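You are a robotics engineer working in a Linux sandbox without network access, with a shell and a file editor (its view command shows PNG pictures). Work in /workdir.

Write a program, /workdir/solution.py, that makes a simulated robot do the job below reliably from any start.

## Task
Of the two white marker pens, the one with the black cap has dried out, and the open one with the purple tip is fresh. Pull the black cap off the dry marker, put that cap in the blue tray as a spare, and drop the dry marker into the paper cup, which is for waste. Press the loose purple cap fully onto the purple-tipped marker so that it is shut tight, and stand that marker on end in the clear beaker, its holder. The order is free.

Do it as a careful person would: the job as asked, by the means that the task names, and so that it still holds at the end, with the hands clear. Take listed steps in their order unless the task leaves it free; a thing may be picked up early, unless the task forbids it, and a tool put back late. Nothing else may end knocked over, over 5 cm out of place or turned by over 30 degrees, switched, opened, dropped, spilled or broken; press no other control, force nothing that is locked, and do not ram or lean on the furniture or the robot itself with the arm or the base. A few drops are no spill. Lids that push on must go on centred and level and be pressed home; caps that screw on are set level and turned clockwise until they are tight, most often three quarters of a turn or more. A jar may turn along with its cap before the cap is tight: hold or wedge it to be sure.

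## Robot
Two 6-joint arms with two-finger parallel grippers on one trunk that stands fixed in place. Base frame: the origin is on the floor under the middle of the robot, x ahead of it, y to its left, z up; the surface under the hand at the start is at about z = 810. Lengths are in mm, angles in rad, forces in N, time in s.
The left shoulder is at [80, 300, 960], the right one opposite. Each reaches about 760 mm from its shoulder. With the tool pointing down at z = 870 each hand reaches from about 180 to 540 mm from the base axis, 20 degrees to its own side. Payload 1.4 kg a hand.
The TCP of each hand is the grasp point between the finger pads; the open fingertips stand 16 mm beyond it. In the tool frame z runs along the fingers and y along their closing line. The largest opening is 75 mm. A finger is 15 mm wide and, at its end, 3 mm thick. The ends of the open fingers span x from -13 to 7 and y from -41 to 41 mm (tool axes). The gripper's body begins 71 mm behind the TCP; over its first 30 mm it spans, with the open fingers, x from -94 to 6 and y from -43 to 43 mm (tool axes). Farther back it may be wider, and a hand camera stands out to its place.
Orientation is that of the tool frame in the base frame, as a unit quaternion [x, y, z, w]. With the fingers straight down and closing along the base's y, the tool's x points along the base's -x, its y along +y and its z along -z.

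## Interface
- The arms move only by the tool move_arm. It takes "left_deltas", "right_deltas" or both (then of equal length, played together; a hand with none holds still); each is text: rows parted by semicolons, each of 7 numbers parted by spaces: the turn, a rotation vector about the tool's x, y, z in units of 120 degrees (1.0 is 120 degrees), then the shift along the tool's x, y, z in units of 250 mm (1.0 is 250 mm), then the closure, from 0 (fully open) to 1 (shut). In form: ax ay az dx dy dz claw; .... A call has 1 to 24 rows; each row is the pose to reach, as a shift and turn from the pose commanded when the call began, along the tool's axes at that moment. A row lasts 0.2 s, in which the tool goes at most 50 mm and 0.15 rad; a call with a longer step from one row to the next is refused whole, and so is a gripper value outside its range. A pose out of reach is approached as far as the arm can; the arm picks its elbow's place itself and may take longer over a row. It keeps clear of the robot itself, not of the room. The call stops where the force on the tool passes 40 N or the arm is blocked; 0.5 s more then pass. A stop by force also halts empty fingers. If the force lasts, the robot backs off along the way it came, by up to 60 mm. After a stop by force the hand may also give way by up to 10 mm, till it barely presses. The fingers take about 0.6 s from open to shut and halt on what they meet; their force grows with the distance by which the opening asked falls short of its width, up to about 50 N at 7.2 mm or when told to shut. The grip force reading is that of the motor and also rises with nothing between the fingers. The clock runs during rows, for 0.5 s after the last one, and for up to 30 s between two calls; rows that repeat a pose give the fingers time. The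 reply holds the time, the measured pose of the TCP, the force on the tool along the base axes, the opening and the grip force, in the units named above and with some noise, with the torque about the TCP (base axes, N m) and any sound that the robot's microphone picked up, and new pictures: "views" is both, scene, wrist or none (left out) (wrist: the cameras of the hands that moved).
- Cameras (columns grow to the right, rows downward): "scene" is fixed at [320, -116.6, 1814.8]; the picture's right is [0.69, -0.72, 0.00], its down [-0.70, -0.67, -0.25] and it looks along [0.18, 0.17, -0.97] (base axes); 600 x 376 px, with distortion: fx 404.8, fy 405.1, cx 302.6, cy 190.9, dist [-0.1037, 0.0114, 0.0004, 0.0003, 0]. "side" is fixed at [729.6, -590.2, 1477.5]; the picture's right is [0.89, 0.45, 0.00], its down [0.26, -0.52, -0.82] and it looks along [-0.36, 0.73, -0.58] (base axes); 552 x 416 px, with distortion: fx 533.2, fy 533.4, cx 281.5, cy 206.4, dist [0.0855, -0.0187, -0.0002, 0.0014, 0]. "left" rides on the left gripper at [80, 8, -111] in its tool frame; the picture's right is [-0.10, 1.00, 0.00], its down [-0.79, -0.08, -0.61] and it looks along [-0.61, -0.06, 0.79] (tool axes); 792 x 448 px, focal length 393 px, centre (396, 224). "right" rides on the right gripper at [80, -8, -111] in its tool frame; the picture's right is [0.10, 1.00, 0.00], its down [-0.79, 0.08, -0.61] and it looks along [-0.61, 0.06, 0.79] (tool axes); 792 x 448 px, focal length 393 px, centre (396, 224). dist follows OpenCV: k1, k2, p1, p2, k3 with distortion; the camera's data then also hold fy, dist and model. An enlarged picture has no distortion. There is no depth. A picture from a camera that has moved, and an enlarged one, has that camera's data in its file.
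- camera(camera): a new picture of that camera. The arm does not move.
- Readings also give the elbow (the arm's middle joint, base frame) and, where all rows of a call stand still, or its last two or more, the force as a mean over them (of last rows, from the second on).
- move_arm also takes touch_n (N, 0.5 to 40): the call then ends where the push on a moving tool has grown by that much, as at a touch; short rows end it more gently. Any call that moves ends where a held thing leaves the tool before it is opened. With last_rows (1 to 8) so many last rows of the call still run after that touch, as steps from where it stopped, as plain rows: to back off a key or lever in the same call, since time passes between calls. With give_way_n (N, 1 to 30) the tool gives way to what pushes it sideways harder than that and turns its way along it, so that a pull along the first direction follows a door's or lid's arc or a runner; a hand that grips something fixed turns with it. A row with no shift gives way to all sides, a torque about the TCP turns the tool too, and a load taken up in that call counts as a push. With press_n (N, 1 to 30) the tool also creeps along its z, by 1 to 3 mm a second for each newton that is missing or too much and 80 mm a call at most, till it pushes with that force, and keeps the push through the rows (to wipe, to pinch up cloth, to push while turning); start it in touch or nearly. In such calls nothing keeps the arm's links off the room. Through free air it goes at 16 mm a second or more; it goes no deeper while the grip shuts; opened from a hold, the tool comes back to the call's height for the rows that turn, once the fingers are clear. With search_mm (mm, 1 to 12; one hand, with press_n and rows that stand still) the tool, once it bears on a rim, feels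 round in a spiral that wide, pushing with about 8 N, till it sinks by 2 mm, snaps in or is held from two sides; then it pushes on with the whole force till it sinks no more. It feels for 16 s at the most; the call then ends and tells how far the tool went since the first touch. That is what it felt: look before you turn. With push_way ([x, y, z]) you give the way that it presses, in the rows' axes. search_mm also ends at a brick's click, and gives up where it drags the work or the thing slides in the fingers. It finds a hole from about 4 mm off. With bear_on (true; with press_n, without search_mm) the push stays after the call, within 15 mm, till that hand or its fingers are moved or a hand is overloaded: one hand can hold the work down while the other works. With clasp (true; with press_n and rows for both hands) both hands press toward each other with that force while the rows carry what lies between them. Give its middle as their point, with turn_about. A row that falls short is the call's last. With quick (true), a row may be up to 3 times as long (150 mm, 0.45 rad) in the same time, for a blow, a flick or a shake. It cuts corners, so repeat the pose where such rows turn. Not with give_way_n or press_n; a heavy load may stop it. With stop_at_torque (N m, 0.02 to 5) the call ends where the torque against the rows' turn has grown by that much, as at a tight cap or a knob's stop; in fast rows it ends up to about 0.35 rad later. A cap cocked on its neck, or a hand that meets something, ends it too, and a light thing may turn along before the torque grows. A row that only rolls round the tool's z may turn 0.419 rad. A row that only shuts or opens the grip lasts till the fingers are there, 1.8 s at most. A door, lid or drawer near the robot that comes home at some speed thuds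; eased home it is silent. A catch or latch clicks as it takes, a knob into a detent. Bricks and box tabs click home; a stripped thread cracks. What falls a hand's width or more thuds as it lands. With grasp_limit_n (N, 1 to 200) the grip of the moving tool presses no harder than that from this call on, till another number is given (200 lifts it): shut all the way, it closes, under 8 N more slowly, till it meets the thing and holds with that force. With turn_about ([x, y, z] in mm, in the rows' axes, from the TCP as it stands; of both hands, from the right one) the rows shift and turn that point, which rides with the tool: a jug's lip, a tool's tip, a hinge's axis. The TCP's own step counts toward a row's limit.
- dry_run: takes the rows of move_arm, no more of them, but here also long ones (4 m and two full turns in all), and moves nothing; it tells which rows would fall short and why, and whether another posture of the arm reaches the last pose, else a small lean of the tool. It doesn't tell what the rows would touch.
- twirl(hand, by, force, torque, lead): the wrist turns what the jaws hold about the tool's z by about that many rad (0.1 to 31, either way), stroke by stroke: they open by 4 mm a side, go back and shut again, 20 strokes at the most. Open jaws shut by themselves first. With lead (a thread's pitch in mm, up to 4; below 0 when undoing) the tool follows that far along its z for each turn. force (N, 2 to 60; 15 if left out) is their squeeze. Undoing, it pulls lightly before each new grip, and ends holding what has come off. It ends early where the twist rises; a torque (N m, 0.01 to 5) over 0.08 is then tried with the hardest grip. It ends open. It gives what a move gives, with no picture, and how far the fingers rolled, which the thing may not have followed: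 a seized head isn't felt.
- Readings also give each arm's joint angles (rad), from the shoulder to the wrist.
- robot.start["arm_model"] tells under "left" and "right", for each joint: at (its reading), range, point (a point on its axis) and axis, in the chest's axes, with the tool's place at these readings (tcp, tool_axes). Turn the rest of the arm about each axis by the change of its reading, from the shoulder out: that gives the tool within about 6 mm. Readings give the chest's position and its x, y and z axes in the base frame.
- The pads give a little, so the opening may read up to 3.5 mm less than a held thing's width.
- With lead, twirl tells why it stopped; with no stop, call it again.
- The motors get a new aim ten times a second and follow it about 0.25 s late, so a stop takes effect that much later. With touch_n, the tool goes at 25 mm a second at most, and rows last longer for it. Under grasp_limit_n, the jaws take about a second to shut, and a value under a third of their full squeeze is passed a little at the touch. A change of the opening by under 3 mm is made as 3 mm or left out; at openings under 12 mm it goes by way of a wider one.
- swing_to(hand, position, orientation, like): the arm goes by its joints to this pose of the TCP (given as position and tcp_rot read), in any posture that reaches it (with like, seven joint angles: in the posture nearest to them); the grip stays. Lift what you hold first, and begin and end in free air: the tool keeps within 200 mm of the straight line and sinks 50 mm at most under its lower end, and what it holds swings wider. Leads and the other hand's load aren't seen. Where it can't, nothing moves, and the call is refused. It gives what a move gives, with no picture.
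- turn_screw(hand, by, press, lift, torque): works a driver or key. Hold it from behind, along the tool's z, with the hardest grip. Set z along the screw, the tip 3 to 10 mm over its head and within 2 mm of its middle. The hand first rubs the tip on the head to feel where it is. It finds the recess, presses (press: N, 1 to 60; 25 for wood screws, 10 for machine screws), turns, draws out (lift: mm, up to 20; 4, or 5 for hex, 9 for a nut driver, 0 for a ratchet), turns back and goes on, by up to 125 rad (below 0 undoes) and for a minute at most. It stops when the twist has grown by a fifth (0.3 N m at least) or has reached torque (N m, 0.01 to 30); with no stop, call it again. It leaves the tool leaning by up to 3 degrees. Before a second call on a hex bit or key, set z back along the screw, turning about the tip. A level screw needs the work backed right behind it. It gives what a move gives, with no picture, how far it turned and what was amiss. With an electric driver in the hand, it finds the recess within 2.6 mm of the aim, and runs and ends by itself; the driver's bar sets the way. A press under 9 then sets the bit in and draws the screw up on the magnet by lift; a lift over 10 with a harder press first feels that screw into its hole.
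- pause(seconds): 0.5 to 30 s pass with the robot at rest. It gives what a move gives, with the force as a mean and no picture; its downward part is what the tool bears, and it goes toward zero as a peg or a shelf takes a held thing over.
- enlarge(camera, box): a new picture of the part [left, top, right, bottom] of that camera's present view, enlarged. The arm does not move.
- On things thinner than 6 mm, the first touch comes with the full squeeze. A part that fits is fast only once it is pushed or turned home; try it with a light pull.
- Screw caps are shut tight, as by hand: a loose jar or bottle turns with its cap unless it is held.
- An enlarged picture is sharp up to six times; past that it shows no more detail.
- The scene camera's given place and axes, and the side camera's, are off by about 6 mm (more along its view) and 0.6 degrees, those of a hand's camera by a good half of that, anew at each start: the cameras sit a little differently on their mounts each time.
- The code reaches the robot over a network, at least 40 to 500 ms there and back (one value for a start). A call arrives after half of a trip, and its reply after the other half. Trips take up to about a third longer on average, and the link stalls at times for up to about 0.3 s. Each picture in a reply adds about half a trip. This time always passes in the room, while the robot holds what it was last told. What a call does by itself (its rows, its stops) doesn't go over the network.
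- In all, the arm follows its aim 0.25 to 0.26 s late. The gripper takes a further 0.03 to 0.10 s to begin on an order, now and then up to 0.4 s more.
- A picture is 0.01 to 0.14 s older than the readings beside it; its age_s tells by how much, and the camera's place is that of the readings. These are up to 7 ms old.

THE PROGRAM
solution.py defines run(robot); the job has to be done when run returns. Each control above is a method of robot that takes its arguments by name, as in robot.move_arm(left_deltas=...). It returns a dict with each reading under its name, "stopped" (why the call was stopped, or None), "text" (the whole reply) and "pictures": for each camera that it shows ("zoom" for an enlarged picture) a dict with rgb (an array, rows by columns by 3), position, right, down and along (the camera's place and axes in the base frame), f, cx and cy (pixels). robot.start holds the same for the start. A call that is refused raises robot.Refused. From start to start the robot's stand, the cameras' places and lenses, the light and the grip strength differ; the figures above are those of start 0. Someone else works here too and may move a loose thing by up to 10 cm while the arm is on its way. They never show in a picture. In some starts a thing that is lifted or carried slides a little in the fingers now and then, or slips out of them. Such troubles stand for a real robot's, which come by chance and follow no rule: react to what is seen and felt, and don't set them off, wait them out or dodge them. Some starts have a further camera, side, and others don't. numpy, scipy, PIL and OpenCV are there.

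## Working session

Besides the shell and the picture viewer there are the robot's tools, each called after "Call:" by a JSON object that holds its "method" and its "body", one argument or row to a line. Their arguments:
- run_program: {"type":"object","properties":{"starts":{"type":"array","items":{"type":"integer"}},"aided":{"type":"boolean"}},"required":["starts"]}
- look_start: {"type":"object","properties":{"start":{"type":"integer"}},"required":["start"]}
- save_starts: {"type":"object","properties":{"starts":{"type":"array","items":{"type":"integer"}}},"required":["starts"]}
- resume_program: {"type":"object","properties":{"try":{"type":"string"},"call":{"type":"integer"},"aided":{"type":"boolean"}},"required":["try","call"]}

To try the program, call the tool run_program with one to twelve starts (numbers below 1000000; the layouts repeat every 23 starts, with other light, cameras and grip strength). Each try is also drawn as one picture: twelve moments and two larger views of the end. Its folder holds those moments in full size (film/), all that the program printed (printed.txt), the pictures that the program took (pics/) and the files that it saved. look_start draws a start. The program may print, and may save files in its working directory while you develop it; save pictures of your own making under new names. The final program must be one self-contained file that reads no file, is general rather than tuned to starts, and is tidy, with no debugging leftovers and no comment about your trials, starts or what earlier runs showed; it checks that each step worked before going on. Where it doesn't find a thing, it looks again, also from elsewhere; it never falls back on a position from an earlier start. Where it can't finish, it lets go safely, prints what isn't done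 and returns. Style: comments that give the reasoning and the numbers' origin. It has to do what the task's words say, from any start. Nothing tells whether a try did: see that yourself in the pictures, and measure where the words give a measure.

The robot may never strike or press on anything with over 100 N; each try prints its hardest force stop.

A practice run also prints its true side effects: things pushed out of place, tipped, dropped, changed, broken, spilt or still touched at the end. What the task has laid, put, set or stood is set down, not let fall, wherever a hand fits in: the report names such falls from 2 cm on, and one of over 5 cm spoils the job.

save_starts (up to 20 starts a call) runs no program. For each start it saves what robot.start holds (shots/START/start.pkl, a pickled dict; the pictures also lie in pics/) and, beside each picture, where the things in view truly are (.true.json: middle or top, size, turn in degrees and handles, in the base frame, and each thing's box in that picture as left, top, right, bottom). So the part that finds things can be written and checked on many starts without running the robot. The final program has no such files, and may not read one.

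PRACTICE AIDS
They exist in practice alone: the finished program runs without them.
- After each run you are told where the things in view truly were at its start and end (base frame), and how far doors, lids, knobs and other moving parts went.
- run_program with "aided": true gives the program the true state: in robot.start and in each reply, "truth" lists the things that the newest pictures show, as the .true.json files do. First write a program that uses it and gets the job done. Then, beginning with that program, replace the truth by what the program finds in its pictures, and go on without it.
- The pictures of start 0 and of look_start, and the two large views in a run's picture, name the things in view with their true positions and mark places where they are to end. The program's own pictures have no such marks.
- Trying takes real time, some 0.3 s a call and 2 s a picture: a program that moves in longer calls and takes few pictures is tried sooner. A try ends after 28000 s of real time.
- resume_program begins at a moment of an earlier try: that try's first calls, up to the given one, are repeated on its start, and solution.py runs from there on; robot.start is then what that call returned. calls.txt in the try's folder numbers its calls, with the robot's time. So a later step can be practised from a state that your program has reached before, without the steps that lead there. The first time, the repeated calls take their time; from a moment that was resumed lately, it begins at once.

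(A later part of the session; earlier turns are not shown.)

```bash
cd /workdir && cat src/a_head.py src/b_vision.py
```

```text
"""Uncap and bin the dry marker, keep its cap, cap the fresh marker and stand it in the beaker.

Lengths are in mm, angles in rad, forces in N; places are in the base frame unless noted.
"""
import contextlib
import copy
import functools
import heapq
import itertools
import math
from collections import Counter, namedtuple

import cv2
import numpy as np
from scipy import ndimage
from scipy.spatial.distance import cdist
from scipy.spatial.transform import Rotation

DESK = 810.0                      # height of the desk top, from the robot's description
UP = np.array([0.0, 0.0, 1.0])
deg = math.radians

# Sizes of the things, measured in enlarged pictures.
RADIUS = 9.0                      # barrel and cap
BARREL = 90.5                     # white part, from the butt to the shoulder
NECK, NECK_RADIUS = 16.5, 6.0     # coloured part that the cap slides over
NIB = 27.5                        # shoulder to the point of the felt tip
CAP = 43.0
VESSELS = {'cup': (112.0, 44.0, 31.0), 'beaker': (130.0, 50.0, 50.0)}     # height, radius of rim and of foot
TRAY_SIDES, TRAY_HEIGHT = (180.0, 260.0), 70.0
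FLOORS = {'cup': 8.0, 'beaker': 4.0, 'tray': 3.0}                         # inner floor over the desk
HOMES = {'purple marker': 'beaker', 'black cap': 'tray', 'black marker': 'cup'}


class Setback(Exception):
    """A step did not work out; the caller tidies up, looks again and goes on from what it sees."""


class Halted(Setback):
    """A move ended before its goal: by force, or at the end of the arm's reach."""


# ---------------------------------------------------------------- geometry

def unit(v):
    v = np.asarray(v, float)
    return v / max(np.linalg.norm(v), 1e-9)


def flat(v):
    return unit([v[0], v[1], 0.0])


def heading(angle):
    return np.array([math.cos(angle), math.sin(angle), 0.0])


def angle_between(u, v):
    return math.acos(np.clip(unit(u) @ unit(v), -1, 1))


def rot(vector):
    return cv2.Rodrigues(np.asarray(vector, float))[0]


def rotvec(R):
    return Rotation.from_matrix(R).as_rotvec()


def frame(z, x):
    """Rotation whose third axis is z and whose first axis is as near to x as can be."""
    z = unit(z)
    x = unit(np.asarray(x, float) - np.dot(x, z) * z)
    return np.column_stack([x, np.cross(z, x), z])


def pose(R, p):
    T = np.eye(4)
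    T[:3, :3], T[:3, 3] = R, p
    return T


def inverse(T):
    return pose(T[:3, :3].T, -T[:3, :3].T @ T[:3, 3])


def apply(T, points):
    return np.asarray(points, float) @ T[:3, :3].T + T[:3, 3]


def shifted(T, shift):
    return pose(T[:3, :3], T[:3, 3] + shift)


def apart(A, B):
    """Distance and angle between two poses."""
    return np.linalg.norm(A[:3, 3] - B[:3, 3]), np.linalg.norm(rotvec(A[:3, :3].T @ B[:3, :3]))


def between(A, B, t):
    turn = rotvec(A[:3, :3].T @ B[:3, :3])
    return pose(A[:3, :3] @ rot(turn * t), A[:3, 3] + (B[:3, 3] - A[:3, 3]) * t)


def leaning(camera_side, lean):
    """Hand orientation: fingers down and tilted by lean away from the side that the camera is on."""
    h, c, s = flat(camera_side), math.cos(lean), math.sin(lean)
    return frame(-UP * c - h * s, h * c - UP * s)


class Rod(namedtuple('Rod', 'point axis')):
    """Pose of a marker (point: its shoulder, axis: towards the tip) or of a cap (point: its
    mouth, axis: towards the shut end). A cap that is home has the same Rod as its marker."""

    def at(self, s):
        return self.point + np.multiply.outer(s, self.axis)

    def moved(self, T):
        return Rod(apply(T, self.point), T[:3, :3] @ self.axis)

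    def shifted(self, shift):
        return Rod(self.point + shift, self.axis)

    def reversed(self, s):
        """The same line from its other end, which lies s along the axis."""
        return Rod(self.at(s), -self.axis)


def hand_for(held, goal, closing):
    """Hand pose that brings a held Rod (tool frame) to goal, the fingers closing along closing."""
    R = frame(goal.axis, closing) @ frame(held.axis, [0, 1, 0]).T
    return pose(R, goal.point - R @ held.point)


# ---------------------------------------------------------------- pictures

def project(pic, points):
    d = np.asarray(points, float) - pic['position']
    depth = np.maximum(d @ pic['along'], 1.0)
    x, y = d @ pic['right'] / depth, d @ pic['down'] / depth
    if pic.get('dist') is not None:
        k1, k2, p1, p2, k3 = pic['dist']
        r2 = np.minimum(x * x + y * y, 2.0)       # the lens model folds back far outside the picture
        k = 1 + r2 * (k1 + r2 * (k2 + r2 * k3))
        x, y = (x * k + 2 * p1 * x * y + p2 * (r2 + 2 * x * x),
                y * k + p1 * (r2 + 2 * y * y) + 2 * p2 * x * y)
    return np.stack([pic['cx'] + pic['f'] * x, pic['cy'] + pic.get('fy', pic['f']) * y], -1)


def camera_pose(pic):
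    return pose(np.column_stack([pic['right'], pic['down'], pic['along']]), pic['position'])


def mounted(pic, C):
    """A picture, or a camera's data, with the camera at the pose C."""
    return {**pic, 'right': C[:3, 0], 'down': C[:3, 1], 'along': C[:3, 2], 'position': C[:3, 3]}


def in_picture(pic, points, border=2):
    u = project(pic, points)
    h, w = pic['rgb'].shape[:2]
    return (u[..., 0] > border) & (u[..., 0] < w - 1 - border) & (u[..., 1] > border) & (u[..., 1] < h - 1 - border)


def sample(image, u):
    """Values of an image at an array of pixel places, interpolated."""
    u = np.asarray(u, np.float32)
    if u.ndim == 2:
        return sample(image, u[None])[0]
    return cv2.remap(image, u[..., 0], u[..., 1], cv2.INTER_LINEAR, borderMode=cv2.BORDER_REPLICATE)


def white_balance(rgb):
    """Gains for red, green and blue that make the desk, the largest bright surface in a picture, grey."""
    pixels = rgb.reshape(-1, 3).astype(np.float32)
    desk = np.median(pixels[pixels.sum(1) >= np.percentile(pixels.sum(1), 70)], 0) + 1
    return desk.mean() / desk


def colour_maps(rgb):
    """How white, black and purple each pixel is, whatever the light.

    White and black are log brightness, so that a step in them is a contrast; purple is the share
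    by which green falls short of red and blue (about 0.5 on the cap, 0 on grey, below 0 on the tray).
    """
    r, g, b = np.moveaxis(rgb, -1, 0)
    grey = (r + g + b) / 3
    return {'white': np.log(grey + 30), 'black': -np.log(grey + 30),
            'purple': np.clip((np.minimum(r, b) - g) / (grey + 12), 0, 0.4)}


class View:
    """A picture redrawn as if the camera looked straight at one place, at a fixed scale there."""

    def __init__(self, pic, centre, size, scale=4.0):
        self.pic, self.scale = pic, scale
        self.eye = np.asarray(pic['position'], float)
        distance = np.linalg.norm(centre - self.eye)
        right, down, along = frame(centre - self.eye, pic['right']).T
        half = size * scale / 2
        self.cam = dict(position=self.eye, right=right, down=down, along=along, f=scale * distance, cx=half, cy=half)
        steps = (np.arange(int(2 * half)) - half) / scale
        grid = centre + steps[None, :, None] * right + steps[:, None, None] * down
        surplus = pic['f'] / distance / scale
        rgb = pic['rgb']
        if surplus > 1.3:                         # average rather than skip pixels
            rgb = cv2.GaussianBlur(rgb, (0, 0), 0.4 * surplus)
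        self.rgb = sample(rgb, project(pic, grid))
        self.maps = colour_maps(cv2.GaussianBlur(self.rgb, (0, 0), 1.0))

    def pixels(self, points):
        return project(self.cam, points)

    def shade(self, colour, points):
        return sample(self.maps[colour], self.pixels(points))


# ---------------------------------------------------------------- fitting markers and caps

# A shape is a list of cylinders along the axis. Their ends (-1, 1) stand free or butt on the next part.
Part = namedtuple('Part', 'colour start stop radius free butting')
EDGE = {'white': 0.10, 'black': 0.35, 'purple': 0.12}     # step in a colour map that makes a clear edge


def cap_shape(colour):
    return [Part(colour, 0.0, CAP, RADIUS, (-1, 1), ())]


def marker_shape(colour, capped):
    barrel = Part('white', -BARREL, 0.0, RADIUS, (-1,), (1,))
    if capped:
        return [barrel, Part(colour, 0.0, CAP, RADIUS, (1,), (-1,))]
    return [barrel, Part(colour, 0.0, NECK - 1, NECK_RADIUS, (), (-1,)), Part(colour, NECK + 4, NIB, 1.7, (1,), ())]


class Outline:
    """Points on a shape's outline as one camera sees it, and their outward directions."""

    def __init__(self, shape, rod, eye):
        rows = []
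        for part in shape:
            count = int(np.clip((part.stop - part.start) / 2, 3, 18))
            for s in np.linspace(part.start + 1.5, part.stop - 1.5, count):
                rows += [(s, part.radius, side * np.pi / 2, 0, part.colour) for side in (-1, 1)]
            for end in part.free + part.butting:
                s = part.stop if end > 0 else part.start
                # If the end's face shows, its far rim bounds the thing, otherwise its near rim.
                shows = end * rod.axis @ (eye - rod.at(s)) > 0
                if shows and end in part.butting:     # hidden by the next part
                    continue
                middle = np.pi if shows else 0.0
                spread = np.linspace(-0.9, 0.9, 7) if part.radius > 3 else [0.0]
                rows += [(s, part.radius, middle + turn, end, part.colour) for turn in spread]
        self.s, self.radius, self.turn, self.end, self.colour = (np.array(c) for c in zip(*rows))
        self.eye = eye
        # Seen at a slant, a thin part hides behind a thick one.
        rays = self.points(rod)[:, None] - rod.point + np.outer(np.arange(2, 50, 1.5), unit(eye - rod.point))
        s = rays @ rod.axis
        r = np.linalg.norm(rays - s[..., None] * rod.axis, axis=-1)
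        self.keep(~np.any([(s > part.start) & (s < part.stop) & (r < part.radius - 0.7) for part in shape], (0, 2)))

    def keep(self, mask):
        for name in ('s', 'radius', 'turn', 'end', 'colour'):
            setattr(self, name, getattr(self, name)[mask])

    def points(self, rod, swell=0.0, ds=0.0, dturn=0.0):
        towards = self.eye - rod.point
        towards = towards - (towards @ rod.axis) * rod.axis
        distance = np.linalg.norm(towards)
        near = towards / distance
        radius = self.radius + swell
        grazing = np.sign(self.turn) * np.arccos(np.minimum(radius / distance, 0.9))
        turn = np.where(self.end == 0, grazing, self.turn) + dturn
        across = np.cos(turn)[:, None] * near + np.sin(turn)[:, None] * np.cross(rod.axis, near)
        return rod.at(self.s + ds + self.end * swell) + radius[:, None] * across

    def normals(self, view, rod):
        side = self.end == 0
        u = view.pixels(self.points(rod))
        along = view.pixels(self.points(rod, ds=side * 0.5, dturn=~side * 0.05)) - u
        n = np.stack([along[:, 1], -along[:, 0]], -1) / np.linalg.norm(along, axis=1)[:, None]
        inside = view.pixels(rod.at(self.s - self.end * 3.0))
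        return n * np.sign(np.sum(n * (u - inside), 1))[:, None]

    def steps(self, view, u, n):
        """How much the part's colour falls off outwards at pixels u (outline point, any, 2); 1 is a clear edge."""
        out = np.zeros(u.shape[:2], np.float32)
        for colour in set(self.colour):
            k = self.colour == colour
            half = 0.6 * view.scale * n[k][:, None]
            out[k] = (sample(view.maps[colour], u[k] - half) - sample(view.maps[colour], u[k] + half)) / EDGE[colour]
            if colour == 'white':                 # a barrel's shaded side may be darker than the desk
                out[k] = np.maximum(out[k], np.minimum(-0.5 * out[k], 0.6))
        return np.maximum(out, -0.3)


def hidden_by(points, eye, balls, slack):
    """Which points have one of the balls (centres, radii) within slack of their line of sight."""
    centres, radii = balls
    rays = points - eye
    length = np.linalg.norm(rays, axis=1)
    others = centres - eye
    along = (rays / length[:, None]) @ others.T
    aside2 = np.sum(others ** 2, 1) - along ** 2
    return ((aside2 < (radii + slack) ** 2) & (along > 35) & (along < length[:, None])).any(1)


# How far a guess may be off: reach is the farthest shift, height and tilt are the usual errors
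# along and out of the plane across normal (the line of sight if None), yaw is the largest turn in it.
Doubt = namedtuple('Doubt', 'reach normal height tilt yaw')
Fit = namedtuple('Fit', 'rod quality')
CLEAR = 0.6                       # quality from which a fit is believed; wrong ones stay near 0.5 or under


def coarse_match(view, outline, guess, doubt):
    """Try all shifts, depths and turns within the doubt; the outline that meets most edges wins."""
    step = 0.7 if doubt.reach < 12 else 1.0
    grid = np.arange(-doubt.reach, doubt.reach + step / 2, step)
    shifts = np.array([(a, b) for a in grid for b in grid if a * a + b * b <= doubt.reach ** 2])
    across = shifts @ np.array([view.cam['right'], view.cam['down']])
    middle = guess.at(outline.s.mean())
    sight = unit(middle - view.eye)
    distance = np.linalg.norm(middle - view.eye)
    near = doubt.height > 2                       # only then does the apparent size tell the depth
    depths = distance * np.array([-0.08, -0.04, 0, 0.04, 0.08]) if near else [0.0]
    lying = abs(guess.axis @ doubt.normal) < 0.9
    spin = doubt.normal if lying else sight
    yaws = np.linspace(-doubt.yaw, doubt.yaw, 2 * int(doubt.yaw / 0.055 + 0.5) + 1)
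    tilts = (-doubt.tilt, 0, doubt.tilt) if near and lying and doubt.tilt > 0.04 else (0,)
    weight = np.where(outline.end == 0, 1.0, 2.0) * np.where(outline.colour == 'white', 1.0, 1.5)
    best, best_score = guess, -np.inf
    for depth, yaw, tilt in itertools.product(depths, yaws, tilts):
        R = rot(spin * yaw + np.cross(guess.axis, doubt.normal) * tilt)
        tried = Rod(middle + sight * depth + R @ (guess.point - middle), R @ guess.axis)
        u = view.pixels(outline.points(tried))[:, None] + shifts * view.scale
        steps = outline.steps(view, u, outline.normals(view, tried))
        moves = across * (1 + depth / distance) + sight * depth
        score = weight @ np.minimum(steps, 1.5) / weight.sum() - 0.08 * np.sum(shifts ** 2, 1) / doubt.reach ** 2
        if near:
            score -= 0.015 * (moves @ doubt.normal / doubt.height) ** 2
        k = score.argmax()
        if score[k] > best_score:
            best, best_score = tried.shifted(moves[k] - sight * depth), score[k]
    if not near:                                  # back onto the known plane, along the line of sight
        sight = unit(best.at(outline.s.mean()) - view.eye)
        best = best.shifted(sight * ((middle - best.at(outline.s.mean())) @ doubt.normal) / (sight @ doubt.normal))
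    return best


def fit_rod(view, shape, guess, doubt, blockers=None):
    """Fit a shape's outline to the edges in a view.

    Parts of the outline that the blockers (balls on the robot) hide are left out; quality is the
    share of the rest that lies on clear edges, with extra weight on the colour that fits worst.
    """
    outline = Outline(shape, guess, view.eye)
    points = outline.points(guess)
    visible = in_picture(view.pic, points)
    if blockers is not None:
        visible &= ~hidden_by(points, view.eye, blockers, 4.0)
    if visible.sum() < 8:
        return Fit(guess, 0.0)
    outline.keep(visible)
    s_mid = outline.s.mean()
    if doubt.normal is None:
        sight = guess.at(s_mid) - view.eye
        doubt = doubt._replace(normal=unit(sight - (sight @ guess.axis) * guess.axis))
    known = doubt.normal
    rod = coarse_match(view, outline, guess, doubt)
    start, swell = rod, 0.0

    def varied(x):
        e1, e2, _ = frame(rod.axis, UP if abs(rod.axis[2]) < 0.9 else [1, 0, 0]).T
        axis = unit(rod.axis + x[3] * e1 + x[4] * e2)
        return Rod(rod.at(s_mid) + x[:3] - s_mid * axis, axis), swell + x[5]

    for window in (3.0, 2.0, 1.5, 1.0, 1.0):
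        u, n = view.pixels(outline.points(rod, swell)), outline.normals(view, rod)
        offsets = np.arange(-window * view.scale, window * view.scale + 0.1, 0.5)
        steps = outline.steps(view, u[:, None] + offsets[None, :, None] * n[:, None], n)
        peak = (steps * np.exp(-0.5 * (offsets / (window * view.scale)) ** 2)).argmax(1)
        strength = steps[np.arange(len(u)), peak]
        # The middle of the step's crest is steadier than its highest sample.
        crest = np.maximum(steps - 0.6 * strength[:, None], 0) * (np.abs(offsets - offsets[peak][:, None]) <= 0.8 * view.scale)
        edge = u + n * ((crest @ offsets) / (crest.sum(1) + 1e-6))[:, None]

        def misfit(x):
            r, sw = varied(x)
            miss = np.sum((view.pixels(outline.points(r, sw)) - edge) * n, 1) / view.scale
            moved = r.at(s_mid) - guess.at(s_mid)
            leaned = r.axis - guess.axis
            out_of_plane = leaned if abs(guess.axis @ known) > 0.9 else (leaned @ known) * known
            # Flat facets and blur change the apparent radius by some tenths of a mm: swell.
            priors = np.r_[moved @ known / doubt.height, out_of_plane / doubt.tilt, sw / 0.15,
                           (r.at(s_mid) - start.at(s_mid)) / 15, (r.axis - start.axis) / (doubt.yaw + 0.003)]
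            return miss, priors

        miss, priors = misfit(np.zeros(6))
        deltas = [misfit(1e-3 * e) for e in np.eye(6)]
        weight = np.clip(strength, 0, 1) / (1 + (miss / (0.35 * window)) ** 2) / 0.5
        A = np.array([np.r_[(m - miss) * weight, p - priors] for m, p in deltas]).T / 1e-3
        rod, swell = varied(np.linalg.lstsq(A, -np.r_[miss * weight, priors], rcond=None)[0])
    good = (strength > 0.5) & (np.abs(miss) < 0.8)
    shares = [good[outline.colour == colour].mean() for colour in set(outline.colour) if (outline.colour == colour).sum() > 5]
    return Fit(rod, float(good.mean() + min(shares, default=0.0)) / 2)


def right_way_round(view, rod):
    """A cap's Rod, reversed if need be: a dark groove runs round a cap 4.5 mm from its shut end."""
    def groove(rod):
        arc = RADIUS * np.array([heading(a) for a in np.linspace(-0.7, 0.7, 7)]) @ frame(rod.axis, view.eye - rod.point).T
        profile = view.shade('white', rod.at(np.arange(CAP - 8.5, CAP - 0.9, 0.25))[:, None] + arc).mean(1)
        return (np.minimum(profile[:-12], profile[12:]) - profile[6:-6]).max()

    return max(rod, rod.reversed(CAP), key=groove)
```

```bash
cd /workdir && cat src/c_survey.py src/d_world.py
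```

```text
# ---------------------------------------------------------------- finding things from above

class Plan:
    """A picture redrawn as a map of one level plane; rows run along x, columns along y."""

    # All of the desk that the arms can reach.
    LOW, HIGH = (230.0, -620.0), (800.0, 700.0)

    def __init__(self, pic, height, cell=2.0, low=LOW, high=HIGH):
        self.low, self.cell, self.height = np.array(low), cell, height
        x, y = np.meshgrid(np.arange(low[0], high[0], cell), np.arange(low[1], high[1], cell), indexing='ij')
        self.places = np.stack([x, y, np.full_like(x, height)], -1)
        self.rgb = sample(pic['rgb'], project(pic, self.places))
        self.seen = in_picture(pic, self.places)
        self.maps = colour_maps(self.rgb)

    def mean_over(self, image, axis, along, across):
        """At each place, the image's mean over a rectangle given in mm along and across an axis."""
        steps = np.arange(-96, 96.1, self.cell)
        x, y = np.meshgrid(steps, steps, indexing='ij')
        a, b = x * axis[0] + y * axis[1], y * axis[0] - x * axis[1]
        kernel = (np.clip(np.minimum(a - along[0], along[1] - a) / self.cell + 0.5, 0, 1)
                  * np.clip(np.minimum(b - across[0], across[1] - b) / self.cell + 0.5, 0, 1))
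        return cv2.filter2D(image, -1, (kernel / kernel.sum()).astype(np.float32))

    def peaks(self, score, least, spacing, count):
        """Indices of the highest scores, at least spacing apart."""
        score = np.where(self.seen, score, -np.inf)
        found = []
        while len(found) < count and score.max() > least:
            k = np.unravel_index(score.argmax(), score.shape)
            found.append(k)
            score[np.linalg.norm(self.places - self.places[k], axis=-1) < spacing] = -np.inf
        return found


def marker_candidates(pic, world):
    """Likely shoulders of lying markers by colour: a bar brighter than both flanks with a coloured end."""
    plan = Plan(pic, DESK + RADIUS)
    plan.seen &= world.covers(plan.places)
    white, purple = plan.maps['white'], plan.maps['purple']
    angles = np.arange(0, 2 * np.pi, deg(7.5))
    scores = {'purple': [], 'black': []}
    for angle in angles:
        axis = heading(angle)
        bar = np.inf
        for half in ((-86, -46), (-44, -4)):
            flanks = [plan.mean_over(white, axis, half, side) for side in ((-19, -12), (12, 19))]
            bar = np.minimum(bar, plan.mean_over(white, axis, half, (-5, 5)) - np.maximum(*flanks))
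        neck = ((2, 15), (-4, 4))
        beside = np.minimum(*[plan.mean_over(white, axis, (2, 15), side) for side in ((-21, -14), (14, 21))])
        tint = plan.mean_over(purple, axis, *neck)
        dark = beside - plan.mean_over(white, axis, *neck) - 3 * tint
        for colour, end in (('purple', tint / 0.25), ('black', dark / 0.9)):
            scores[colour].append(np.sqrt(np.clip(bar / 0.2 + 0.15, 0, 1.5) * np.clip(end, 0, 1.2)))
    found = {}
    for colour, stack in scores.items():
        stack = np.array(stack)
        found[colour] = [Rod(plan.places[k], heading(angles[stack[:, k[0], k[1]].argmax()]))
                         for k in plan.peaks(stack.max(0), 0.3, 25, 6)]
    return found


def spot_candidates(pic, colour, world):
    """Middles of small purple or black patches that could be a loose cap, the likeliest first."""
    plan = Plan(pic, DESK + 15)
    if colour == 'purple':
        strength = plan.maps['purple'] / 0.3
    else:
        # Darker than the surroundings by what is left when dark things up to 36 mm wide are closed over.
        bright = np.log(plan.rgb.max(-1) + 30)
        strength = (cv2.morphologyEx(bright, cv2.MORPH_CLOSE, disc(9)) - bright) / 0.9 - 4 * plan.maps['purple']
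    labels, count = ndimage.label((strength > 0.55) & plan.seen & world.covers(plan.places))
    spots = []
    for k, box in enumerate(ndimage.find_objects(labels), 1):
        mask = labels[box] == k
        places = plan.places[box][mask]
        area = mask.sum() * plan.cell ** 2
        # A cap covers from 250 mm2 (end on) to 800 mm2 (side on), more when it touches a marker's tip.
        if 150 < area < 1500 and np.ptp(places, axis=0).max() < 85:
            spots.append((strength[box][mask].mean() * min(area, 400), places.mean(0)))
    return [place for _, place in sorted(spots, key=lambda spot: -spot[0])]


def disc(radius):
    return cv2.getStructuringElement(cv2.MORPH_ELLIPSE, (2 * radius + 1, 2 * radius + 1))


def ring_score(plan, radius):
    """At each place, the share of a circle round it on which there is an edge that runs along it."""
    smooth = cv2.GaussianBlur(plan.maps['white'], (0, 0), 0.7)
    gx, gy = (cv2.Scharr(smooth, -1, *order) / 32 / plan.cell for order in ((0, 1), (1, 0)))
    weight = 1 / (gx * gx + gy * gy + 0.006 ** 2)          # faint edges count as much as strong ones
    steps = np.arange(-64, 64.1, plan.cell)
    x, y = np.meshgrid(steps, steps, indexing='ij')
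    r = np.hypot(x, y) + 1e-6
    band = np.exp(-0.5 * ((r - radius) / 2.2) ** 2)
    band /= band.sum()
    # Doubled angles make the two flanks of a thin line agree and cancel out texture.
    return (cv2.filter2D((gx * gx - gy * gy) * weight, -1, (band * (x * x - y * y) / r ** 2).astype(np.float32))
            + cv2.filter2D(2 * gx * gy * weight, -1, (band * 2 * x * y / r ** 2).astype(np.float32)))


def vessel_candidates(pic, name, old):
    """Likely middles of a vessel's rim, the likeliest first: a ring shows round them at both its rim's and its floor's height."""
    height, radius, foot = VESSELS[name]
    plan = Plan(pic, DESK + height)
    score = np.maximum(ring_score(plan, radius - 1), 0) * (ring_score(Plan(pic, DESK + FLOORS[name]), foot - 1) + 0.25)
    if old:                                       # it has most likely stayed, and has been moved by 100 mm at most
        score *= np.interp(np.linalg.norm(plan.places - old.centre, axis=-1), [6, 8, 120, 130], [2, 1, 1, 0])
    # An empty vessel in full view scores 0.24 or more; one that is partly hidden may still be at its old place.
    return [plan.places[k] for k in plan.peaks(score, 0.18, 30, 5)] + ([old.centre] if old else [])


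def fit_rim(pic, guess, radius):
    """Middle of the ring nearest to guess, how clear it is, and how much warmer in hue it is inside than outside.

    The hue is taken from the darkest quarter of the inside, since glare has the colour of the lamps.
    """
    plan = Plan(pic, guess[2], 1.0, guess[:2] - 85, guess[:2] + 85)
    score = np.where(np.linalg.norm(plan.places - guess, axis=-1) < 14, ring_score(plan, radius - 1), -1)
    k = np.unravel_index(score.argmax(), score.shape)
    r, white = np.linalg.norm(plan.places - plan.places[k], axis=-1), plan.maps['white']
    shaded = (r < radius - 4) & (white <= np.percentile(white[r < radius - 4], 25))
    warmth = np.log((plan.rgb[..., 0] + 10) / (plan.rgb[..., 2] + 10))
    return plan.places[k], score[k], np.median(warmth[shaded]) - np.median(warmth[(r > radius + 12) & (r < radius + 25)])


def is_blue(rgb):
    r, g, b = np.moveaxis(rgb, -1, 0)
    return (b - r > 0.45 * b) & (b - g > 0.22 * b) & (b > 25)


def find_tray(pic):
    """The largest strongly blue patch; its footprint is what looks blue at both the rim's and the desk's height."""
    blue = True
    for height in (DESK + 5, DESK + TRAY_HEIGHT):
        plan = Plan(pic, height, 3.0)
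        blue = blue & is_blue(plan.rgb) & plan.seen
    labels, _ = ndimage.label(cv2.morphologyEx(blue.astype(np.uint8), cv2.MORPH_OPEN, disc(2)))
    sizes = np.bincount(labels.ravel(), minlength=2)[1:] * plan.cell ** 2
    if sizes.max() < 4000:                        # about a tenth of the tray
        return None
    places = plan.places[labels == sizes.argmax() + 1][:, :2].astype(np.float32)
    centre, size, turn = cv2.minAreaRect(places)
    axes = np.array([heading(deg(turn)), heading(deg(turn + 90))])
    return Tray(np.array([*centre, plan.height]), axes, np.array(size) / 2 + 3)


# ---------------------------------------------------------------- what stands on the desk

class Vessel(namedtuple('Vessel', 'centre radius foot')):
    """An upright round container: the middle and radius of its rim, and the radius of its foot."""

    def distance(self, points, hollow=False):
        over = points[:, 2] - self.centre[2]
        wall = np.interp(points[:, 2], [DESK, self.centre[2]], [self.foot, self.radius])
        aside = np.linalg.norm(points[:, :2] - self.centre[:2], axis=1)
        aside = np.maximum(aside - self.radius - 1, wall - 3 - aside if hollow else 0)
        return np.hypot(np.maximum(aside, 0), np.maximum(over, 0))

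    def contains(self, point):
        return bool(np.linalg.norm((point - self.centre)[:2]) < self.radius)

    def marks(self):
        return self.centre + self.radius * np.array([heading(angle) for angle in np.arange(12) * np.pi / 6])

    def shifted(self, shift):
        return self._replace(centre=self.centre + shift)


class Tray(namedtuple('Tray', 'centre axes half')):
    """An open box: the middle of its rim, the directions of its sides (rows) and their half lengths."""

    @property
    def whole(self):
        """Whether it has its full size, rather than being cut by a picture's edge or by an arm."""
        return bool((np.abs(np.sort(2 * self.half) - TRAY_SIDES) < 25).all())

    def distance(self, points, hollow=False):
        beyond = np.abs((points - self.centre) @ self.axes.T) - self.half
        aside = np.linalg.norm(np.maximum(beyond, 0), axis=1)
        if hollow:
            aside = np.maximum(aside, -beyond.max(1) - 6)
        return np.hypot(aside, np.maximum(points[:, 2] - self.centre[2], 0))

    def contains(self, point):
        return bool((np.abs(self.axes @ (point - self.centre)) < self.half).all())

    def marks(self):
        return self.centre + np.array(list(itertools.product((-1, 0, 1), repeat=2))) * self.half @ self.axes

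    def shifted(self, shift):
        return self._replace(centre=self.centre + shift)


class Item(namedtuple('Item', 'rod colour barrel capped')):
    """A marker (barrel is true), with or without its cap, or a loose cap."""

    @property
    def name(self):
        return self.colour + (' marker' if self.barrel else ' cap')

    @property
    def span(self):
        return (-BARREL if self.barrel else 0.0), (CAP if self.capped else NIB)

    @property
    def shape(self):
        return marker_shape(self.colour, self.capped) if self.barrel else cap_shape(self.colour)

    @property
    def centre(self):
        return self.rod.at(sum(self.span) / 2)

    @property
    def standing(self):
        return abs(self.rod.axis[2]) > 0.7

    @property
    def by_cap(self):
        """Of a held thing: whether the fingers are on its cap."""
        return self.capped and self.rod.point @ self.rod.axis < 0

    @property
    def width(self):
        """Of a held thing: its size between the pads."""
        return CAP if abs(self.rod.axis[1]) > 0.7 else 2 * RADIUS

    def balls(self):
        """Centres and radii of balls that fill the thing."""
        start, stop = self.span[0] + RADIUS, self.span[1] - RADIUS
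        centres = self.rod.at(np.linspace(start, stop, int((stop - start) / 9) + 2))
        return centres, np.full(len(centres), RADIUS)

    def distance(self, points, hollow=False):
        s = np.clip((points - self.rod.point) @ self.rod.axis, self.span[0] + 6, self.span[1] - 6)
        return np.linalg.norm(points - self.rod.at(s), axis=1) - RADIUS

    def marks(self):
        return self.balls()[0]

    def lowest(self):
        return self.rod.at(np.array(self.span))[:, 2].min() - RADIUS * math.hypot(*self.rod.axis[:2])

    def placed(self, rod):
        return self._replace(rod=rod)

    def shifted(self, shift):
        return self.placed(self.rod.shifted(shift))


class World:
    """What is known to stand on the desk, by name."""

    def __init__(self):
        self.things = {}
        self.containers = {}                      # where last seen: they stay obstacles even while they are not found
        self.bounds = None                        # least and greatest x and y at which things have been seen

    def clear(self):
        self.things, self.containers, self.bounds = {}, {}, None

    def enter(self, name, thing):
        """Note where a thing has been found, or with None that it has not."""
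        self.things.pop(name, None)
        if thing:
            self.things[name] = thing
            if not isinstance(thing, Item):
                self.containers[name] = thing
            marks = thing.marks()[:, :2] if self.bounds is None else np.vstack([thing.marks()[:, :2], self.bounds])
            self.bounds = np.array([marks.min(0), marks.max(0)])

    def covers(self, points):
        """Which points lie about where the job's things are, and so on the desk rather than on other gear."""
        if self.bounds is None:
            return np.ones(points.shape[:-1], bool)
        return ((points[..., :2] > self.bounds[0] - [160, 80]) & (points[..., :2] < self.bounds[1] + [60, 80])).all(-1)

    def surroundings(self, points):
        """Distances to what is not part of the job.

        The beam that carries the arms reaches about 150 mm ahead and up to z = 900, with a mast in its
        middle. The desk is only known to be free where the job's things are: behind them rises the
        console, and to either side stands other gear, up to 110 mm high.
        """
        x, y, z = points.T
        gaps = [np.hypot(np.maximum(x - 150, 0), np.maximum(z - 900, 0)), np.hypot(x, y) - 50]
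        if self.bounds is not None:
            (front, right), (back, left) = self.bounds
            beyond = np.maximum([front + 15 - x, np.minimum(y - right, left - y) + 15, z - DESK - 110], 0)
            gaps += [back + 45 - x, np.linalg.norm(beyond, axis=0)]
        return gaps

    def clearance(self, balls, skip=(), hollow=None, desk=True):
        centres, radii = balls
        gaps = self.surroundings(centres) + [centres[:, 2] - DESK] * desk
        gaps += [thing.distance(centres, name == hollow) for name, thing in (self.containers | self.things).items() if name not in skip]
        return float((np.min(gaps, 0) - radii).min())


def joined(*sets):
    return np.vstack([centres for centres, _ in sets]), np.concatenate([radii for _, radii in sets])


def separation(one, other):
    """Least distance between two sets of balls."""
    return float((cdist(one[0], other[0]) - one[1][:, None] - other[1]).min())
```

```bash
cd /workdir && cat src/e_arm.py src/f_body.py
```

```text
# ---------------------------------------------------------------- the arms

class Chain:
    """Closed-form kinematics of one arm, with the link sizes of its arm_model.

    Joints: base yaw, shoulder, elbow and wrist pitch in one upright plane, wrist yaw, roll.
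    """

    def __init__(self, model, chest):
        base, shoulder, _, elbow, pitch, yaw, roll = np.array(model['point']) + chest
        axes = np.array(model['tool_axes'])
        tool = frame(axes[2], axes[0])
        centre = roll + tool[:, 2] * ((yaw - roll) @ tool[:, 2])      # where yaw and roll axes cross
        self.foot = np.array([base[0], base[1], shoulder[2]])
        self.offset = np.linalg.norm(shoulder - self.foot)
        self.upper, self.fore = np.linalg.norm(elbow - shoulder), np.linalg.norm(pitch - elbow)
        self.kink = angle_between(elbow - shoulder, pitch - elbow) - model['at'][3]
        self.link = np.linalg.norm(centre - pitch)
        self.tool = tool.T @ (np.array(model['tcp']) + chest - centre)
        limits = np.array(model['range'])[[0, 1, 3, 4, 5, 6]]
        limits[0] = -1.7, 1.7
        limits[2, 0] = 0.1 - self.kink            # stay on the bent side of the stretched elbow
        limits[4] -= np.pi / 2
        self.low, self.high = limits.T
        self.offsets = np.zeros(6)                # the true joint angles less those that the motors read
        self.shift = np.zeros(3)                  # the foot's true place less the given one

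    def joints(self, T, stretch=1.06):
        """Joint angles for a pose, None if it is out of reach; the ranges are not checked."""
        x, z = T[:3, 0], T[:3, 2]
        w = T[:3, 3] - T[:3, :3] @ self.tool - self.foot
        base = math.atan2(w[1], w[0])
        c, s = math.cos(base), math.sin(base)
        pitch = math.atan2(z[0] * c + z[1] * s, z[2]) % (2 * math.pi)
        yaw = math.asin(max(-1.0, min(1.0, z[1] * c - z[0] * s)))
        r = math.hypot(w[0], w[1]) - self.offset - self.link * math.sin(pitch)
        h = w[2] - self.link * math.cos(pitch)
        cosine = (r * r + h * h - self.upper ** 2 - self.fore ** 2) / (2 * self.upper * self.fore)
        if abs(cosine) >= stretch:                # a few mm beyond still count as stretched: the model is no more exact
            return None
        cosine = max(-1.0, min(1.0, cosine))
        bend = math.acos(cosine)
        shoulder = math.atan2(r, h) - math.atan2(self.fore * math.sin(bend), self.upper + self.fore * cosine)
        n = np.array([math.cos(pitch) * c, math.cos(pitch) * s, -math.sin(pitch)])
        roll = math.atan2(-T[:3, 1] @ n, x @ n)
        return np.array([base, shoulder, bend - self.kink, pitch - shoulder - bend + self.kink, yaw, roll])

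    def margin(self, T):
        """How far the joint that is nearest to an end of its range is from it."""
        return self.slack(self.joints(T))

    def slack(self, q):
        return -1.0 if q is None else min((q - self.offsets - self.low).min(), (self.high - q + self.offsets).min())

    def turned(self, T, change):
        """Where the tool goes from T if the joints turn by change."""
        q = self.joints(T, np.inf)
        return self.tool_at(q + change) @ inverse(self.tool_at(q)) @ T

    def true(self, T):
        return self.turned(shifted(T, self.shift), self.offsets)

    def as_read(self, T):
        return shifted(self.turned(T, -self.offsets), -self.shift)

    def tool_at(self, q):
        return self.links(q)[0]

    def links(self, q):
        """The tool's pose, and a point on each joint's axis with that axis."""
        out, side = heading(q[0]), heading(q[0] + math.pi / 2)

        def tilted(angle):
            return math.sin(angle) * out + math.cos(angle) * UP

        pitch = q[1] + q[2] + q[3]
        shoulder = self.foot + self.offset * out
        elbow = shoulder + self.upper * tilted(q[1])
        wrist = elbow + self.fore * tilted(q[1] + q[2] + self.kink)
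        centre = wrist + self.link * tilted(pitch)
        n = tilted(pitch + math.pi / 2)
        z = math.cos(q[4]) * tilted(pitch) + math.sin(q[4]) * side
        m = math.cos(q[4]) * side - math.sin(q[4]) * tilted(pitch)
        c, s = math.cos(q[5]), math.sin(q[5])
        R = np.column_stack([c * n + s * m, c * m - s * n, z])
        return (pose(R, centre + R @ self.tool), np.array([self.foot, shoulder, elbow, wrist, centre, centre]),
                np.array([UP, side, side, side, -n, z]))

    def jacobian(self, q, point):
        _, origins, axes = self.links(q)
        return np.vstack([np.cross(axes, point - origins).T, axes.T])


def finger_points(gap):
    """Points on both fingers (tool frame): wedges that widen from the tip, as pictures of the hand show."""
    points = []
    for z, left, thick in ((16, -6, 3), (8, -14, 4), (0, -22, 5), (-10, -31, 7), (-20, -41, 10),
                           (-30, -50, 15), (-40, -66, 21), (-50, -99, 28), (-62, -99, 28)):
        for x in np.linspace(left, 7, int((7 - left) / 12) + 2):
            for y in (gap / 2 + thick, gap / 2 + 1)[:1 + (thick > 6)]:
                points += [(x, y, z), (x, -y, z)]
    return np.array(points)


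def housing_balls(camera_y):
    """Balls (x, y, z, radius; tool frame) that cover the gripper's body, the wrist and the camera."""
    balls = [(x, y, -78, 13) for x in np.linspace(-85, -3, 6) for y in np.linspace(-33, 33, 5)]
    balls += [(-82, 0, -96, 20), (-44, 0, -105, 33), (-44, 0, -135, 33), (-44, 0, -172, 45)]
    balls += [(x, camera_y, -121, 8) for x in range(-10, 75, 12)] + [(88, camera_y, -119, 18)]
    return np.array(balls, float)


# The pose as it is sent to the robot, and the share of each joint's friction (-1 to 1) that this makes up for.
Aim = namedtuple('Aim', 'pose drag')


class Arm:
    """One arm: its pose and the pose last commanded, both corrected for the joints' offsets, and what it holds."""

    OPEN = 75.0
    # Joint stiffness in N mm/rad, from how the force reading grows with the lag behind the command.
    STIFFNESS = np.array([80.0, 80.0, 80.0, 10.0, 10.0, 10.0]) * 1000
    # The lead in rad that each joint needs before it moves: a little less than its lag in moves to and fro.
    FRICTION = np.array([2.8, 11.5, 7.0, 5.5, 6.0, 4.5]) / 1000

    def __init__(self, name, start):
        self.name = name
        self.side = 1.0 if name == 'left' else -1.0
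        self.chain = Chain(start['arm_model'][name], np.array(start['chest position']))
        self.housing = housing_balls(8 * self.side)
        self.read(start)
        self.first = self.command = self.pose
        self.aim = Aim(self.reading, np.zeros(6))
        self.astray = False                       # whether the robot's commanded pose may differ from aim
        self.opening = self.OPEN                  # asked for; 0 is a full squeeze
        self.held = None                          # an Item in the tool frame
        self.camera = start['pictures'][name]
        self.mount = inverse(self.pose) @ camera_pose(self.camera)
        self.fingers = {}

    def read(self, reply):
        if self.name + '_position' in reply:
            self.reading = pose(Rotation.from_quat(reply[self.name + '_tcp_rot']).as_matrix(), reply[self.name + '_position'])
            self.pose = self.chain.true(self.reading)
            self.gap = reply[self.name + '_finger_gap']
            self.readings = reply[self.name + '_joint angles']

    def rest_at(self, T):
        """Note that the robot has taken T as the commanded pose."""
        self.command, self.aim = T, Aim(self.chain.as_read(T), np.zeros(6))

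    def adjust(self, offsets, shift, mount):
        chain, aim = self.chain, self.chain.as_read(self.command)
        chain.foot, chain.shift, chain.offsets, self.mount = chain.foot + shift - chain.shift, shift, offsets, mount
        self.pose, self.command = chain.true(self.reading), chain.true(aim)

    def angles(self, T):
        q = self.chain.joints(T)
        if q is None:
            raise Setback(f'the {self.name} arm is overstretched')
        return q

    def aims(self, poses):
        """What to send so that the tool follows the poses: each joint leads by its friction in the way that it turns."""
        aims = [self.aim]
        angles = [self.chain.joints(T, np.inf) for T in [self.command, *poses]]
        for T, change in zip(poses, np.diff(angles, axis=0)):
            drag = np.clip(aims[-1].drag + change / 0.002, -1, 1)
            aims.append(Aim(self.chain.as_read(self.chain.turned(T, drag * self.FRICTION)), drag))
        return aims[1:]

    def rows(self, aims):
        lines = []
        for aim in aims:
            step = inverse(self.aim.pose) @ aim.pose
            row = np.r_[rotvec(step[:3, :3]) / deg(120), step[:3, 3] / 250, 1 - self.opening / self.OPEN]
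            lines.append(' '.join(f'{v:.6f}' for v in row))
        return ';'.join(lines)

    def finger_points(self, gap=None):
        gap = round(self.gap if gap is None else gap)
        if gap not in self.fingers:
            self.fingers[gap] = finger_points(gap)
        return self.fingers[gap]

    def hand(self, gap=None):
        """Centres (tool frame) and radii of balls that cover the fingers, which come first, and the hand."""
        fingers = self.finger_points(gap)
        return np.vstack([fingers, self.housing[:, :3]]), np.r_[np.zeros(len(fingers)), self.housing[:, 3]]

    def balls(self, T, gap=None):
        """The same with the hand at T, followed by balls that cover the arm."""
        centres, radii = self.hand(gap)
        centres = apply(T, centres)
        q = self.chain.joints(T)
        if q is not None:
            _, (_, shoulder, elbow, wrist, centre, _), axes = self.chain.links(q)
            # The forearm begins beside the elbow's axis, and the motor of the wrist's yaw stands out along that joint's.
            root = wrist + rot(-self.chain.kink * axes[2]) @ (elbow - wrist)
            centres = np.vstack([centres, np.linspace(wrist, root, 6), np.linspace(elbow, shoulder, 6)[:3], centre + 57 * axes[4]])
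            radii = np.r_[radii, np.full(9, 45.0), 38.0]
        return centres, radii

    def lowest(self, T):
        """Height of the lowest point of the hand and of what it holds."""
        centres, radii = joined(self.hand(), self.held.balls()) if self.held else self.hand()
        return (apply(T, centres)[:, 2] - radii).min()

    def carried(self, T=None):
        """The held thing in the base frame."""
        return self.held.placed(self.held.rod.moved(self.pose if T is None else T))

    def believe(self, rod):
        """Take the held thing to lie at rod (base frame)."""
        self.held = self.held.placed(rod.moved(inverse(self.pose)))

    def eye(self, T=None):
        """The hand camera's data with the hand at T."""
        return mounted(self.camera, (self.pose if T is None else T) @ self.mount)

    def strained(self, q, point, force):
        """The joint aims under which the soft joints, staying at q, push with force at point."""
        return q + self.chain.jacobian(q, point)[:3].T @ force / self.STIFFNESS


# ---------------------------------------------------------------- moving and looking

PLAY = 14.0                       # opening beyond a thing's width that frees it
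ALOFT = DESK + VESSELS['beaker'][0] + 18      # a height that clears the tallest thing, with the arm's sag


class Body:
    """The robot's controls in terms of poses, with routes that keep clear of the world."""

    def __init__(self, robot, world):
        self.robot, self.world = robot, world
        self.left, self.right = self.arms = Arm('left', robot.start), Arm('right', robot.start)
        self.cameras = robot.start['pictures']
        self.gains = {camera: white_balance(pic['rgb']) for camera, pic in self.cameras.items()}
        self.overhead = self.cameras['scene']
        self.random = np.random.default_rng(0)
        self.heard = ''                           # the latest sound
        self.misses = Counter()                   # how often each kind of grasp has failed
        self.room = 50.0                          # kept while travelling: the arm's lag, and its error until calibrated

    def other(self, arm):
        return self.right if arm is self.left else self.left

    def call(self, control, **arguments):
        try:
            reply = getattr(self.robot, control)(**arguments)
        except self.robot.Refused as refusal:
            raise Setback(f'{control} was refused: {refusal}') from refusal
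        for arm in self.arms:
            arm.read(reply)
        self.heard = next((line for line in reply['text'].split('\n') if line.startswith('heard')), self.heard)
        return reply

    def resync(self, arm):
        """Rows count from the commanded pose, which a halt leaves uncertain.

        swing_to sets it outright. That is refused close to the other arm, and then has to be tried again later.
        """
        here = arm.pose
        with contextlib.suppress(Setback):
            self.call('swing_to', hand=arm.name, position=arm.reading[:3, 3].tolist(), like=arm.readings,
                      orientation=Rotation.from_matrix(arm.reading[:3, :3]).as_quat().tolist())
            arm.rest_at(here)
            arm.astray = False

    def camera_data(self, camera):
        if camera in ('left', 'right'):
            return getattr(self, camera).eye()
        return self.overhead if camera == 'scene' else self.cameras[camera]

    def developed(self, camera, pic):
        """A picture with its colours balanced and its camera's place corrected."""
        return {**mounted(pic, camera_pose(self.camera_data(camera))), 'rgb': pic['rgb'] * self.gains[camera]}

    def picture(self, camera):
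        return self.developed(camera, self.call('camera', camera=camera)['pictures'][camera])

    def enlarged(self, camera, centre, size):
        """An enlarged picture that holds a square of the given size round a place."""
        data = self.camera_data(camera)
        height, width = data['rgb'].shape[:2]
        right, down, _ = frame(centre - data['position'], data['right']).T
        u = project(data, [centre + (a * right + b * down) * size / 2 for a in (-1, 1) for b in (-1, 1)])
        half = max(np.ptp(u[:, 0]) / width, np.ptp(u[:, 1]) / height, 1 / 6) * np.array([width, height]) / 2
        low, high = np.maximum(u.mean(0) - half, 0), np.minimum(u.mean(0) + half, [width, height])
        if (high - low).min() < 20 or (centre - data['position']) @ data['along'] < 20:
            raise Setback(f'the {camera} camera does not see the place')
        return self.developed(camera, self.call('enlarge', camera=camera, box=[int(v) for v in (*low, *high)])['pictures']['zoom'])

    def close_up(self, camera, centre, size):
        return View(self.enlarged(camera, centre, size), centre, size)

    def blockers(self):
        return joined(*(arm.balls(arm.pose) for arm in self.arms))

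    def play(self, paths):
        """Lead one arm or both through equally long lists of poses."""
        for first in range(0, len(next(iter(paths.values()))), 24):
            parts = {arm: path[first:first + 24] for arm, path in paths.items()}
            aims = {arm: arm.aims(part) for arm, part in parts.items()}
            reply = self.call('move_arm', **{arm.name + '_deltas': arm.rows(aims[arm]) for arm in parts})
            short = 'out of reach' in reply['text']
            for arm, part in parts.items():
                arm.command, arm.aim = part[-1], aims[arm][-1]
                arm.astray |= bool(reply['stopped']) or short
                if reply['stopped']:
                    arm.rest_at(arm.pose)
            if reply['stopped'] or short and any(apart(arm.pose, arm.command)[0] > 20 for arm in parts):
                self.check_grips()
                raise Halted(f"a move ended early: {reply['stopped'] or 'out of reach'}")

    def glide(self, goals, step=25.0, rest=0):
        """Move the commands of one arm or both in straight lines, by step at most in each row."""
        sizes = [apart(arm.command, goal) for arm, goal in goals.items()]
        count = int(max(max(distance / step, 250 * angle / step) for distance, angle in sizes)) + 1
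        self.play({arm: [between(arm.command, goal, min((k + 1) / count, 1)) for k in range(count + rest)]
                   for arm, goal in goals.items()})

    def shift(self, arm, shift, step=25.0):
        self.glide({arm: shifted(arm.command, shift)}, step)

    def corrected(self, arm, goal, gain=1.0):
        """The command changed by the way from the measured pose to goal, so that it keeps its lead."""
        turn = rot(gain * rotvec(goal[:3, :3] @ arm.pose[:3, :3].T))
        return pose(turn @ arm.command[:3, :3], arm.command[:3, 3] + gain * (goal[:3, 3] - arm.pose[:3, 3]))

    def settle(self, goals, tolerance=1.5):
        """Take up sag and friction until the readings show the goals; only for hands that touch nothing."""
        for _ in range(6):
            off = {arm: self.corrected(arm, goal, 0.7) for arm, goal in goals.items()
                   if np.hypot(*np.multiply(apart(arm.pose, goal), (1, 50))) > tolerance}
            if not off:
                return
            if any(apart(command, goals[arm])[0] > 30 for arm, command in off.items()):
                raise Setback('a hand is held back by something')
            self.glide(off, rest=1)

    def reach(self, goals, step=15.0, tolerance=1.5):
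        """A short straight move to where the readings show the goals."""
        self.glide({arm: self.corrected(arm, goal) for arm, goal in goals.items()}, step)
        self.settle(goals, tolerance)

    def lower(self, arm, distance):
        """Go down by up to distance, till the hand stops following; the push is then about 3 N."""
        floor, stalled = arm.pose[2, 3] - distance, 0
        for _ in range(int(distance / 3) + 4):
            before = arm.pose[2, 3]
            if before < floor + 1 or stalled == 2:
                break
            self.glide({arm: shifted(arm.command, -3 * UP)}, rest=1)
            # Friction can hold the joints back for one step, but hardly for two.
            stalled = stalled + 1 if before - arm.pose[2, 3] < 1.5 else 0

    def grip(self, arm, opening):
        arm.opening = opening
        self.play({arm: [arm.command] * 3})

    def seize(self, arm, held):
        """Shut the fingers on a thing (tool frame), and open them again if their gap shows that they have missed it."""
        opening = arm.opening
        self.grip(arm, 0)
        if not held.width - 5 < arm.gap < held.width + 3:         # the pads give by up to 3.5 mm
            self.grip(arm, opening)
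            raise Setback(f'the fingers missed the {held.name}')
        arm.held = held

    def release(self, arm):
        self.grip(arm, max(arm.opening, (arm.held.width if arm.held else 2 * RADIUS) + PLAY))
        arm.held = None

    def check_grips(self):
        """Notice things that have slipped out: the fingers read 16 to 18 mm on a barrel or cap."""
        lost = [arm for arm in self.arms if arm.held and arm.gap < 11]
        names = ' and the '.join(arm.held.name for arm in lost)
        for arm in lost:
            arm.held = None
        if lost:
            raise Setback(f'the {names} slipped out of the fingers')

    def solid(self, arm, T=None, held=None):
        """Balls that cover an arm and what it holds."""
        T, held = arm.pose if T is None else T, held or arm.held
        if held:
            return joined(arm.balls(T, held.width), held.placed(held.rod.moved(T)).balls())
        return arm.balls(T, max(arm.gap, arm.opening))

    def leeway(self, arm):
        """A function that gives an arm's distance from the world and from the other arm at any pose."""
        partner = self.solid(self.other(arm))

        def room(T):
            balls = self.solid(arm, T)
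            return min(self.world.clearance(balls), separation(balls, partner))

        return room

    def aloft(self, arm, T):
        """T, raised over the tallest thing if there is room; by the shoulder alone, as the wrist's range is short."""
        room, q = self.leeway(arm), arm.angles(T)
        least = min(self.room, room(T) - 2)
        for swing in np.arange(0.02, 0.6, 0.02):
            higher = arm.chain.tool_at(q - [0, swing, 0, 0, 0, 0])
            if arm.lowest(T) > ALOFT - 4 or room(higher) < least or arm.chain.margin(higher) < 0:
                break
            T = higher
        return T

    def route(self, arm, origin, goal):
        """Poses that lead to goal by straight stretches in joint space, round whatever is in the way."""
        chain, room = arm.chain, self.leeway(arm)
        start, end = arm.angles(origin), arm.angles(goal)

        def length(a, b):
            # Rows stay well under their limits of 50 mm and 0.15 rad.
            distance, angle = apart(chain.tool_at(a), chain.tool_at(b))
            return max(distance / 28, angle / 0.09, np.abs(a - b).max() / 0.06)

        def stretch(a, b):
            return [chain.tool_at(q) for q in np.linspace(a, b, int(length(a, b)) + 2)[1:]]

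        # Near its ends a route need not be roomier than they are.
        ends = [(T, room(T) - 2) for T in (origin, goal)]

        def free(T):
            return room(T) >= min(self.room, *(least + 0.15 * apart(T, near)[0] for near, least in ends))

        def risk(corners):
            """How far the hand dips between the vessels, and a held thing gets to where a fall would be worse."""
            poses = [chain.tool_at(q) for a, b in zip(corners, corners[1:]) for q in np.linspace(a, b, 5)]
            lowest = [arm.lowest(T) for T in poses]
            dip = max(min(lowest[0], lowest[-1], ALOFT) - min(lowest) - 8, 0)
            if not arm.held or self.world.bounds is None:
                return dip
            x, _, z = np.transpose([apply(T, arm.held.centre) for T in poses])
            towards_edge = min(x[0], x[-1], self.world.bounds[0, 0] + 20) - x.min()
            return dip + max(towards_edge, 0) + (z.max() - max(z[0], z[-1])) / 3

        tries = [[start, end]]
        for spread in np.geomspace(0.04, 0.5, 400):
            shares = np.sort(self.random.uniform(0, 1, self.random.integers(1, 3)))
            vias = [start + t * (end - start) + self.random.normal(0, spread, 6) - [0, spread / 2, 0, 0, 0, 0] for t in shares]
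            if all(chain.slack(q) > 0.05 for q in vias):
                tries.append([start, *vias, end])
        # The cheapest free way is taken; 25 mm of risk count like 1 rad, and are only worked out for ways that come up.
        queue = sorted((np.abs(np.diff(corners, axis=0)).sum(), k, False) for k, corners in enumerate(tries))
        while queue:
            cost, k, weighed = heapq.heappop(queue)
            corners = tries[k]
            if not weighed:
                heapq.heappush(queue, (cost + risk(corners) / 25, k, True))
            elif all(free(chain.tool_at(q)) for q in corners[1:-1]):
                stretches = [stretch(a, b) for a, b in zip(corners, corners[1:])]
                if all(free(T) for poses in stretches for T in poses):
                    return [T for poses in stretches for T in poses + poses[-1:]]
        raise Setback(f'no free way for the {arm.name} arm')

    def travel(self, arm, goal, tolerance=3.0):
        """A longer way leads up, across and down, so that it passes over a vessel even if that is moved meanwhile."""
        if self.leeway(arm)(goal) < 1:
            raise Setback(f'no room for the {arm.name} arm where it is wanted')
        if arm.astray:
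            self.resync(arm)
        stops = [arm.command, goal]
        if np.linalg.norm((goal - arm.command)[:2, 3]) > 60:
            stops[1:1] = [self.aloft(arm, T) for T in stops]
        self.play({arm: [T for A, B in zip(stops, stops[1:]) if A is not B for T in self.route(arm, A, B)]})
        self.settle({arm: goal}, tolerance)
        self.check_grips()
```

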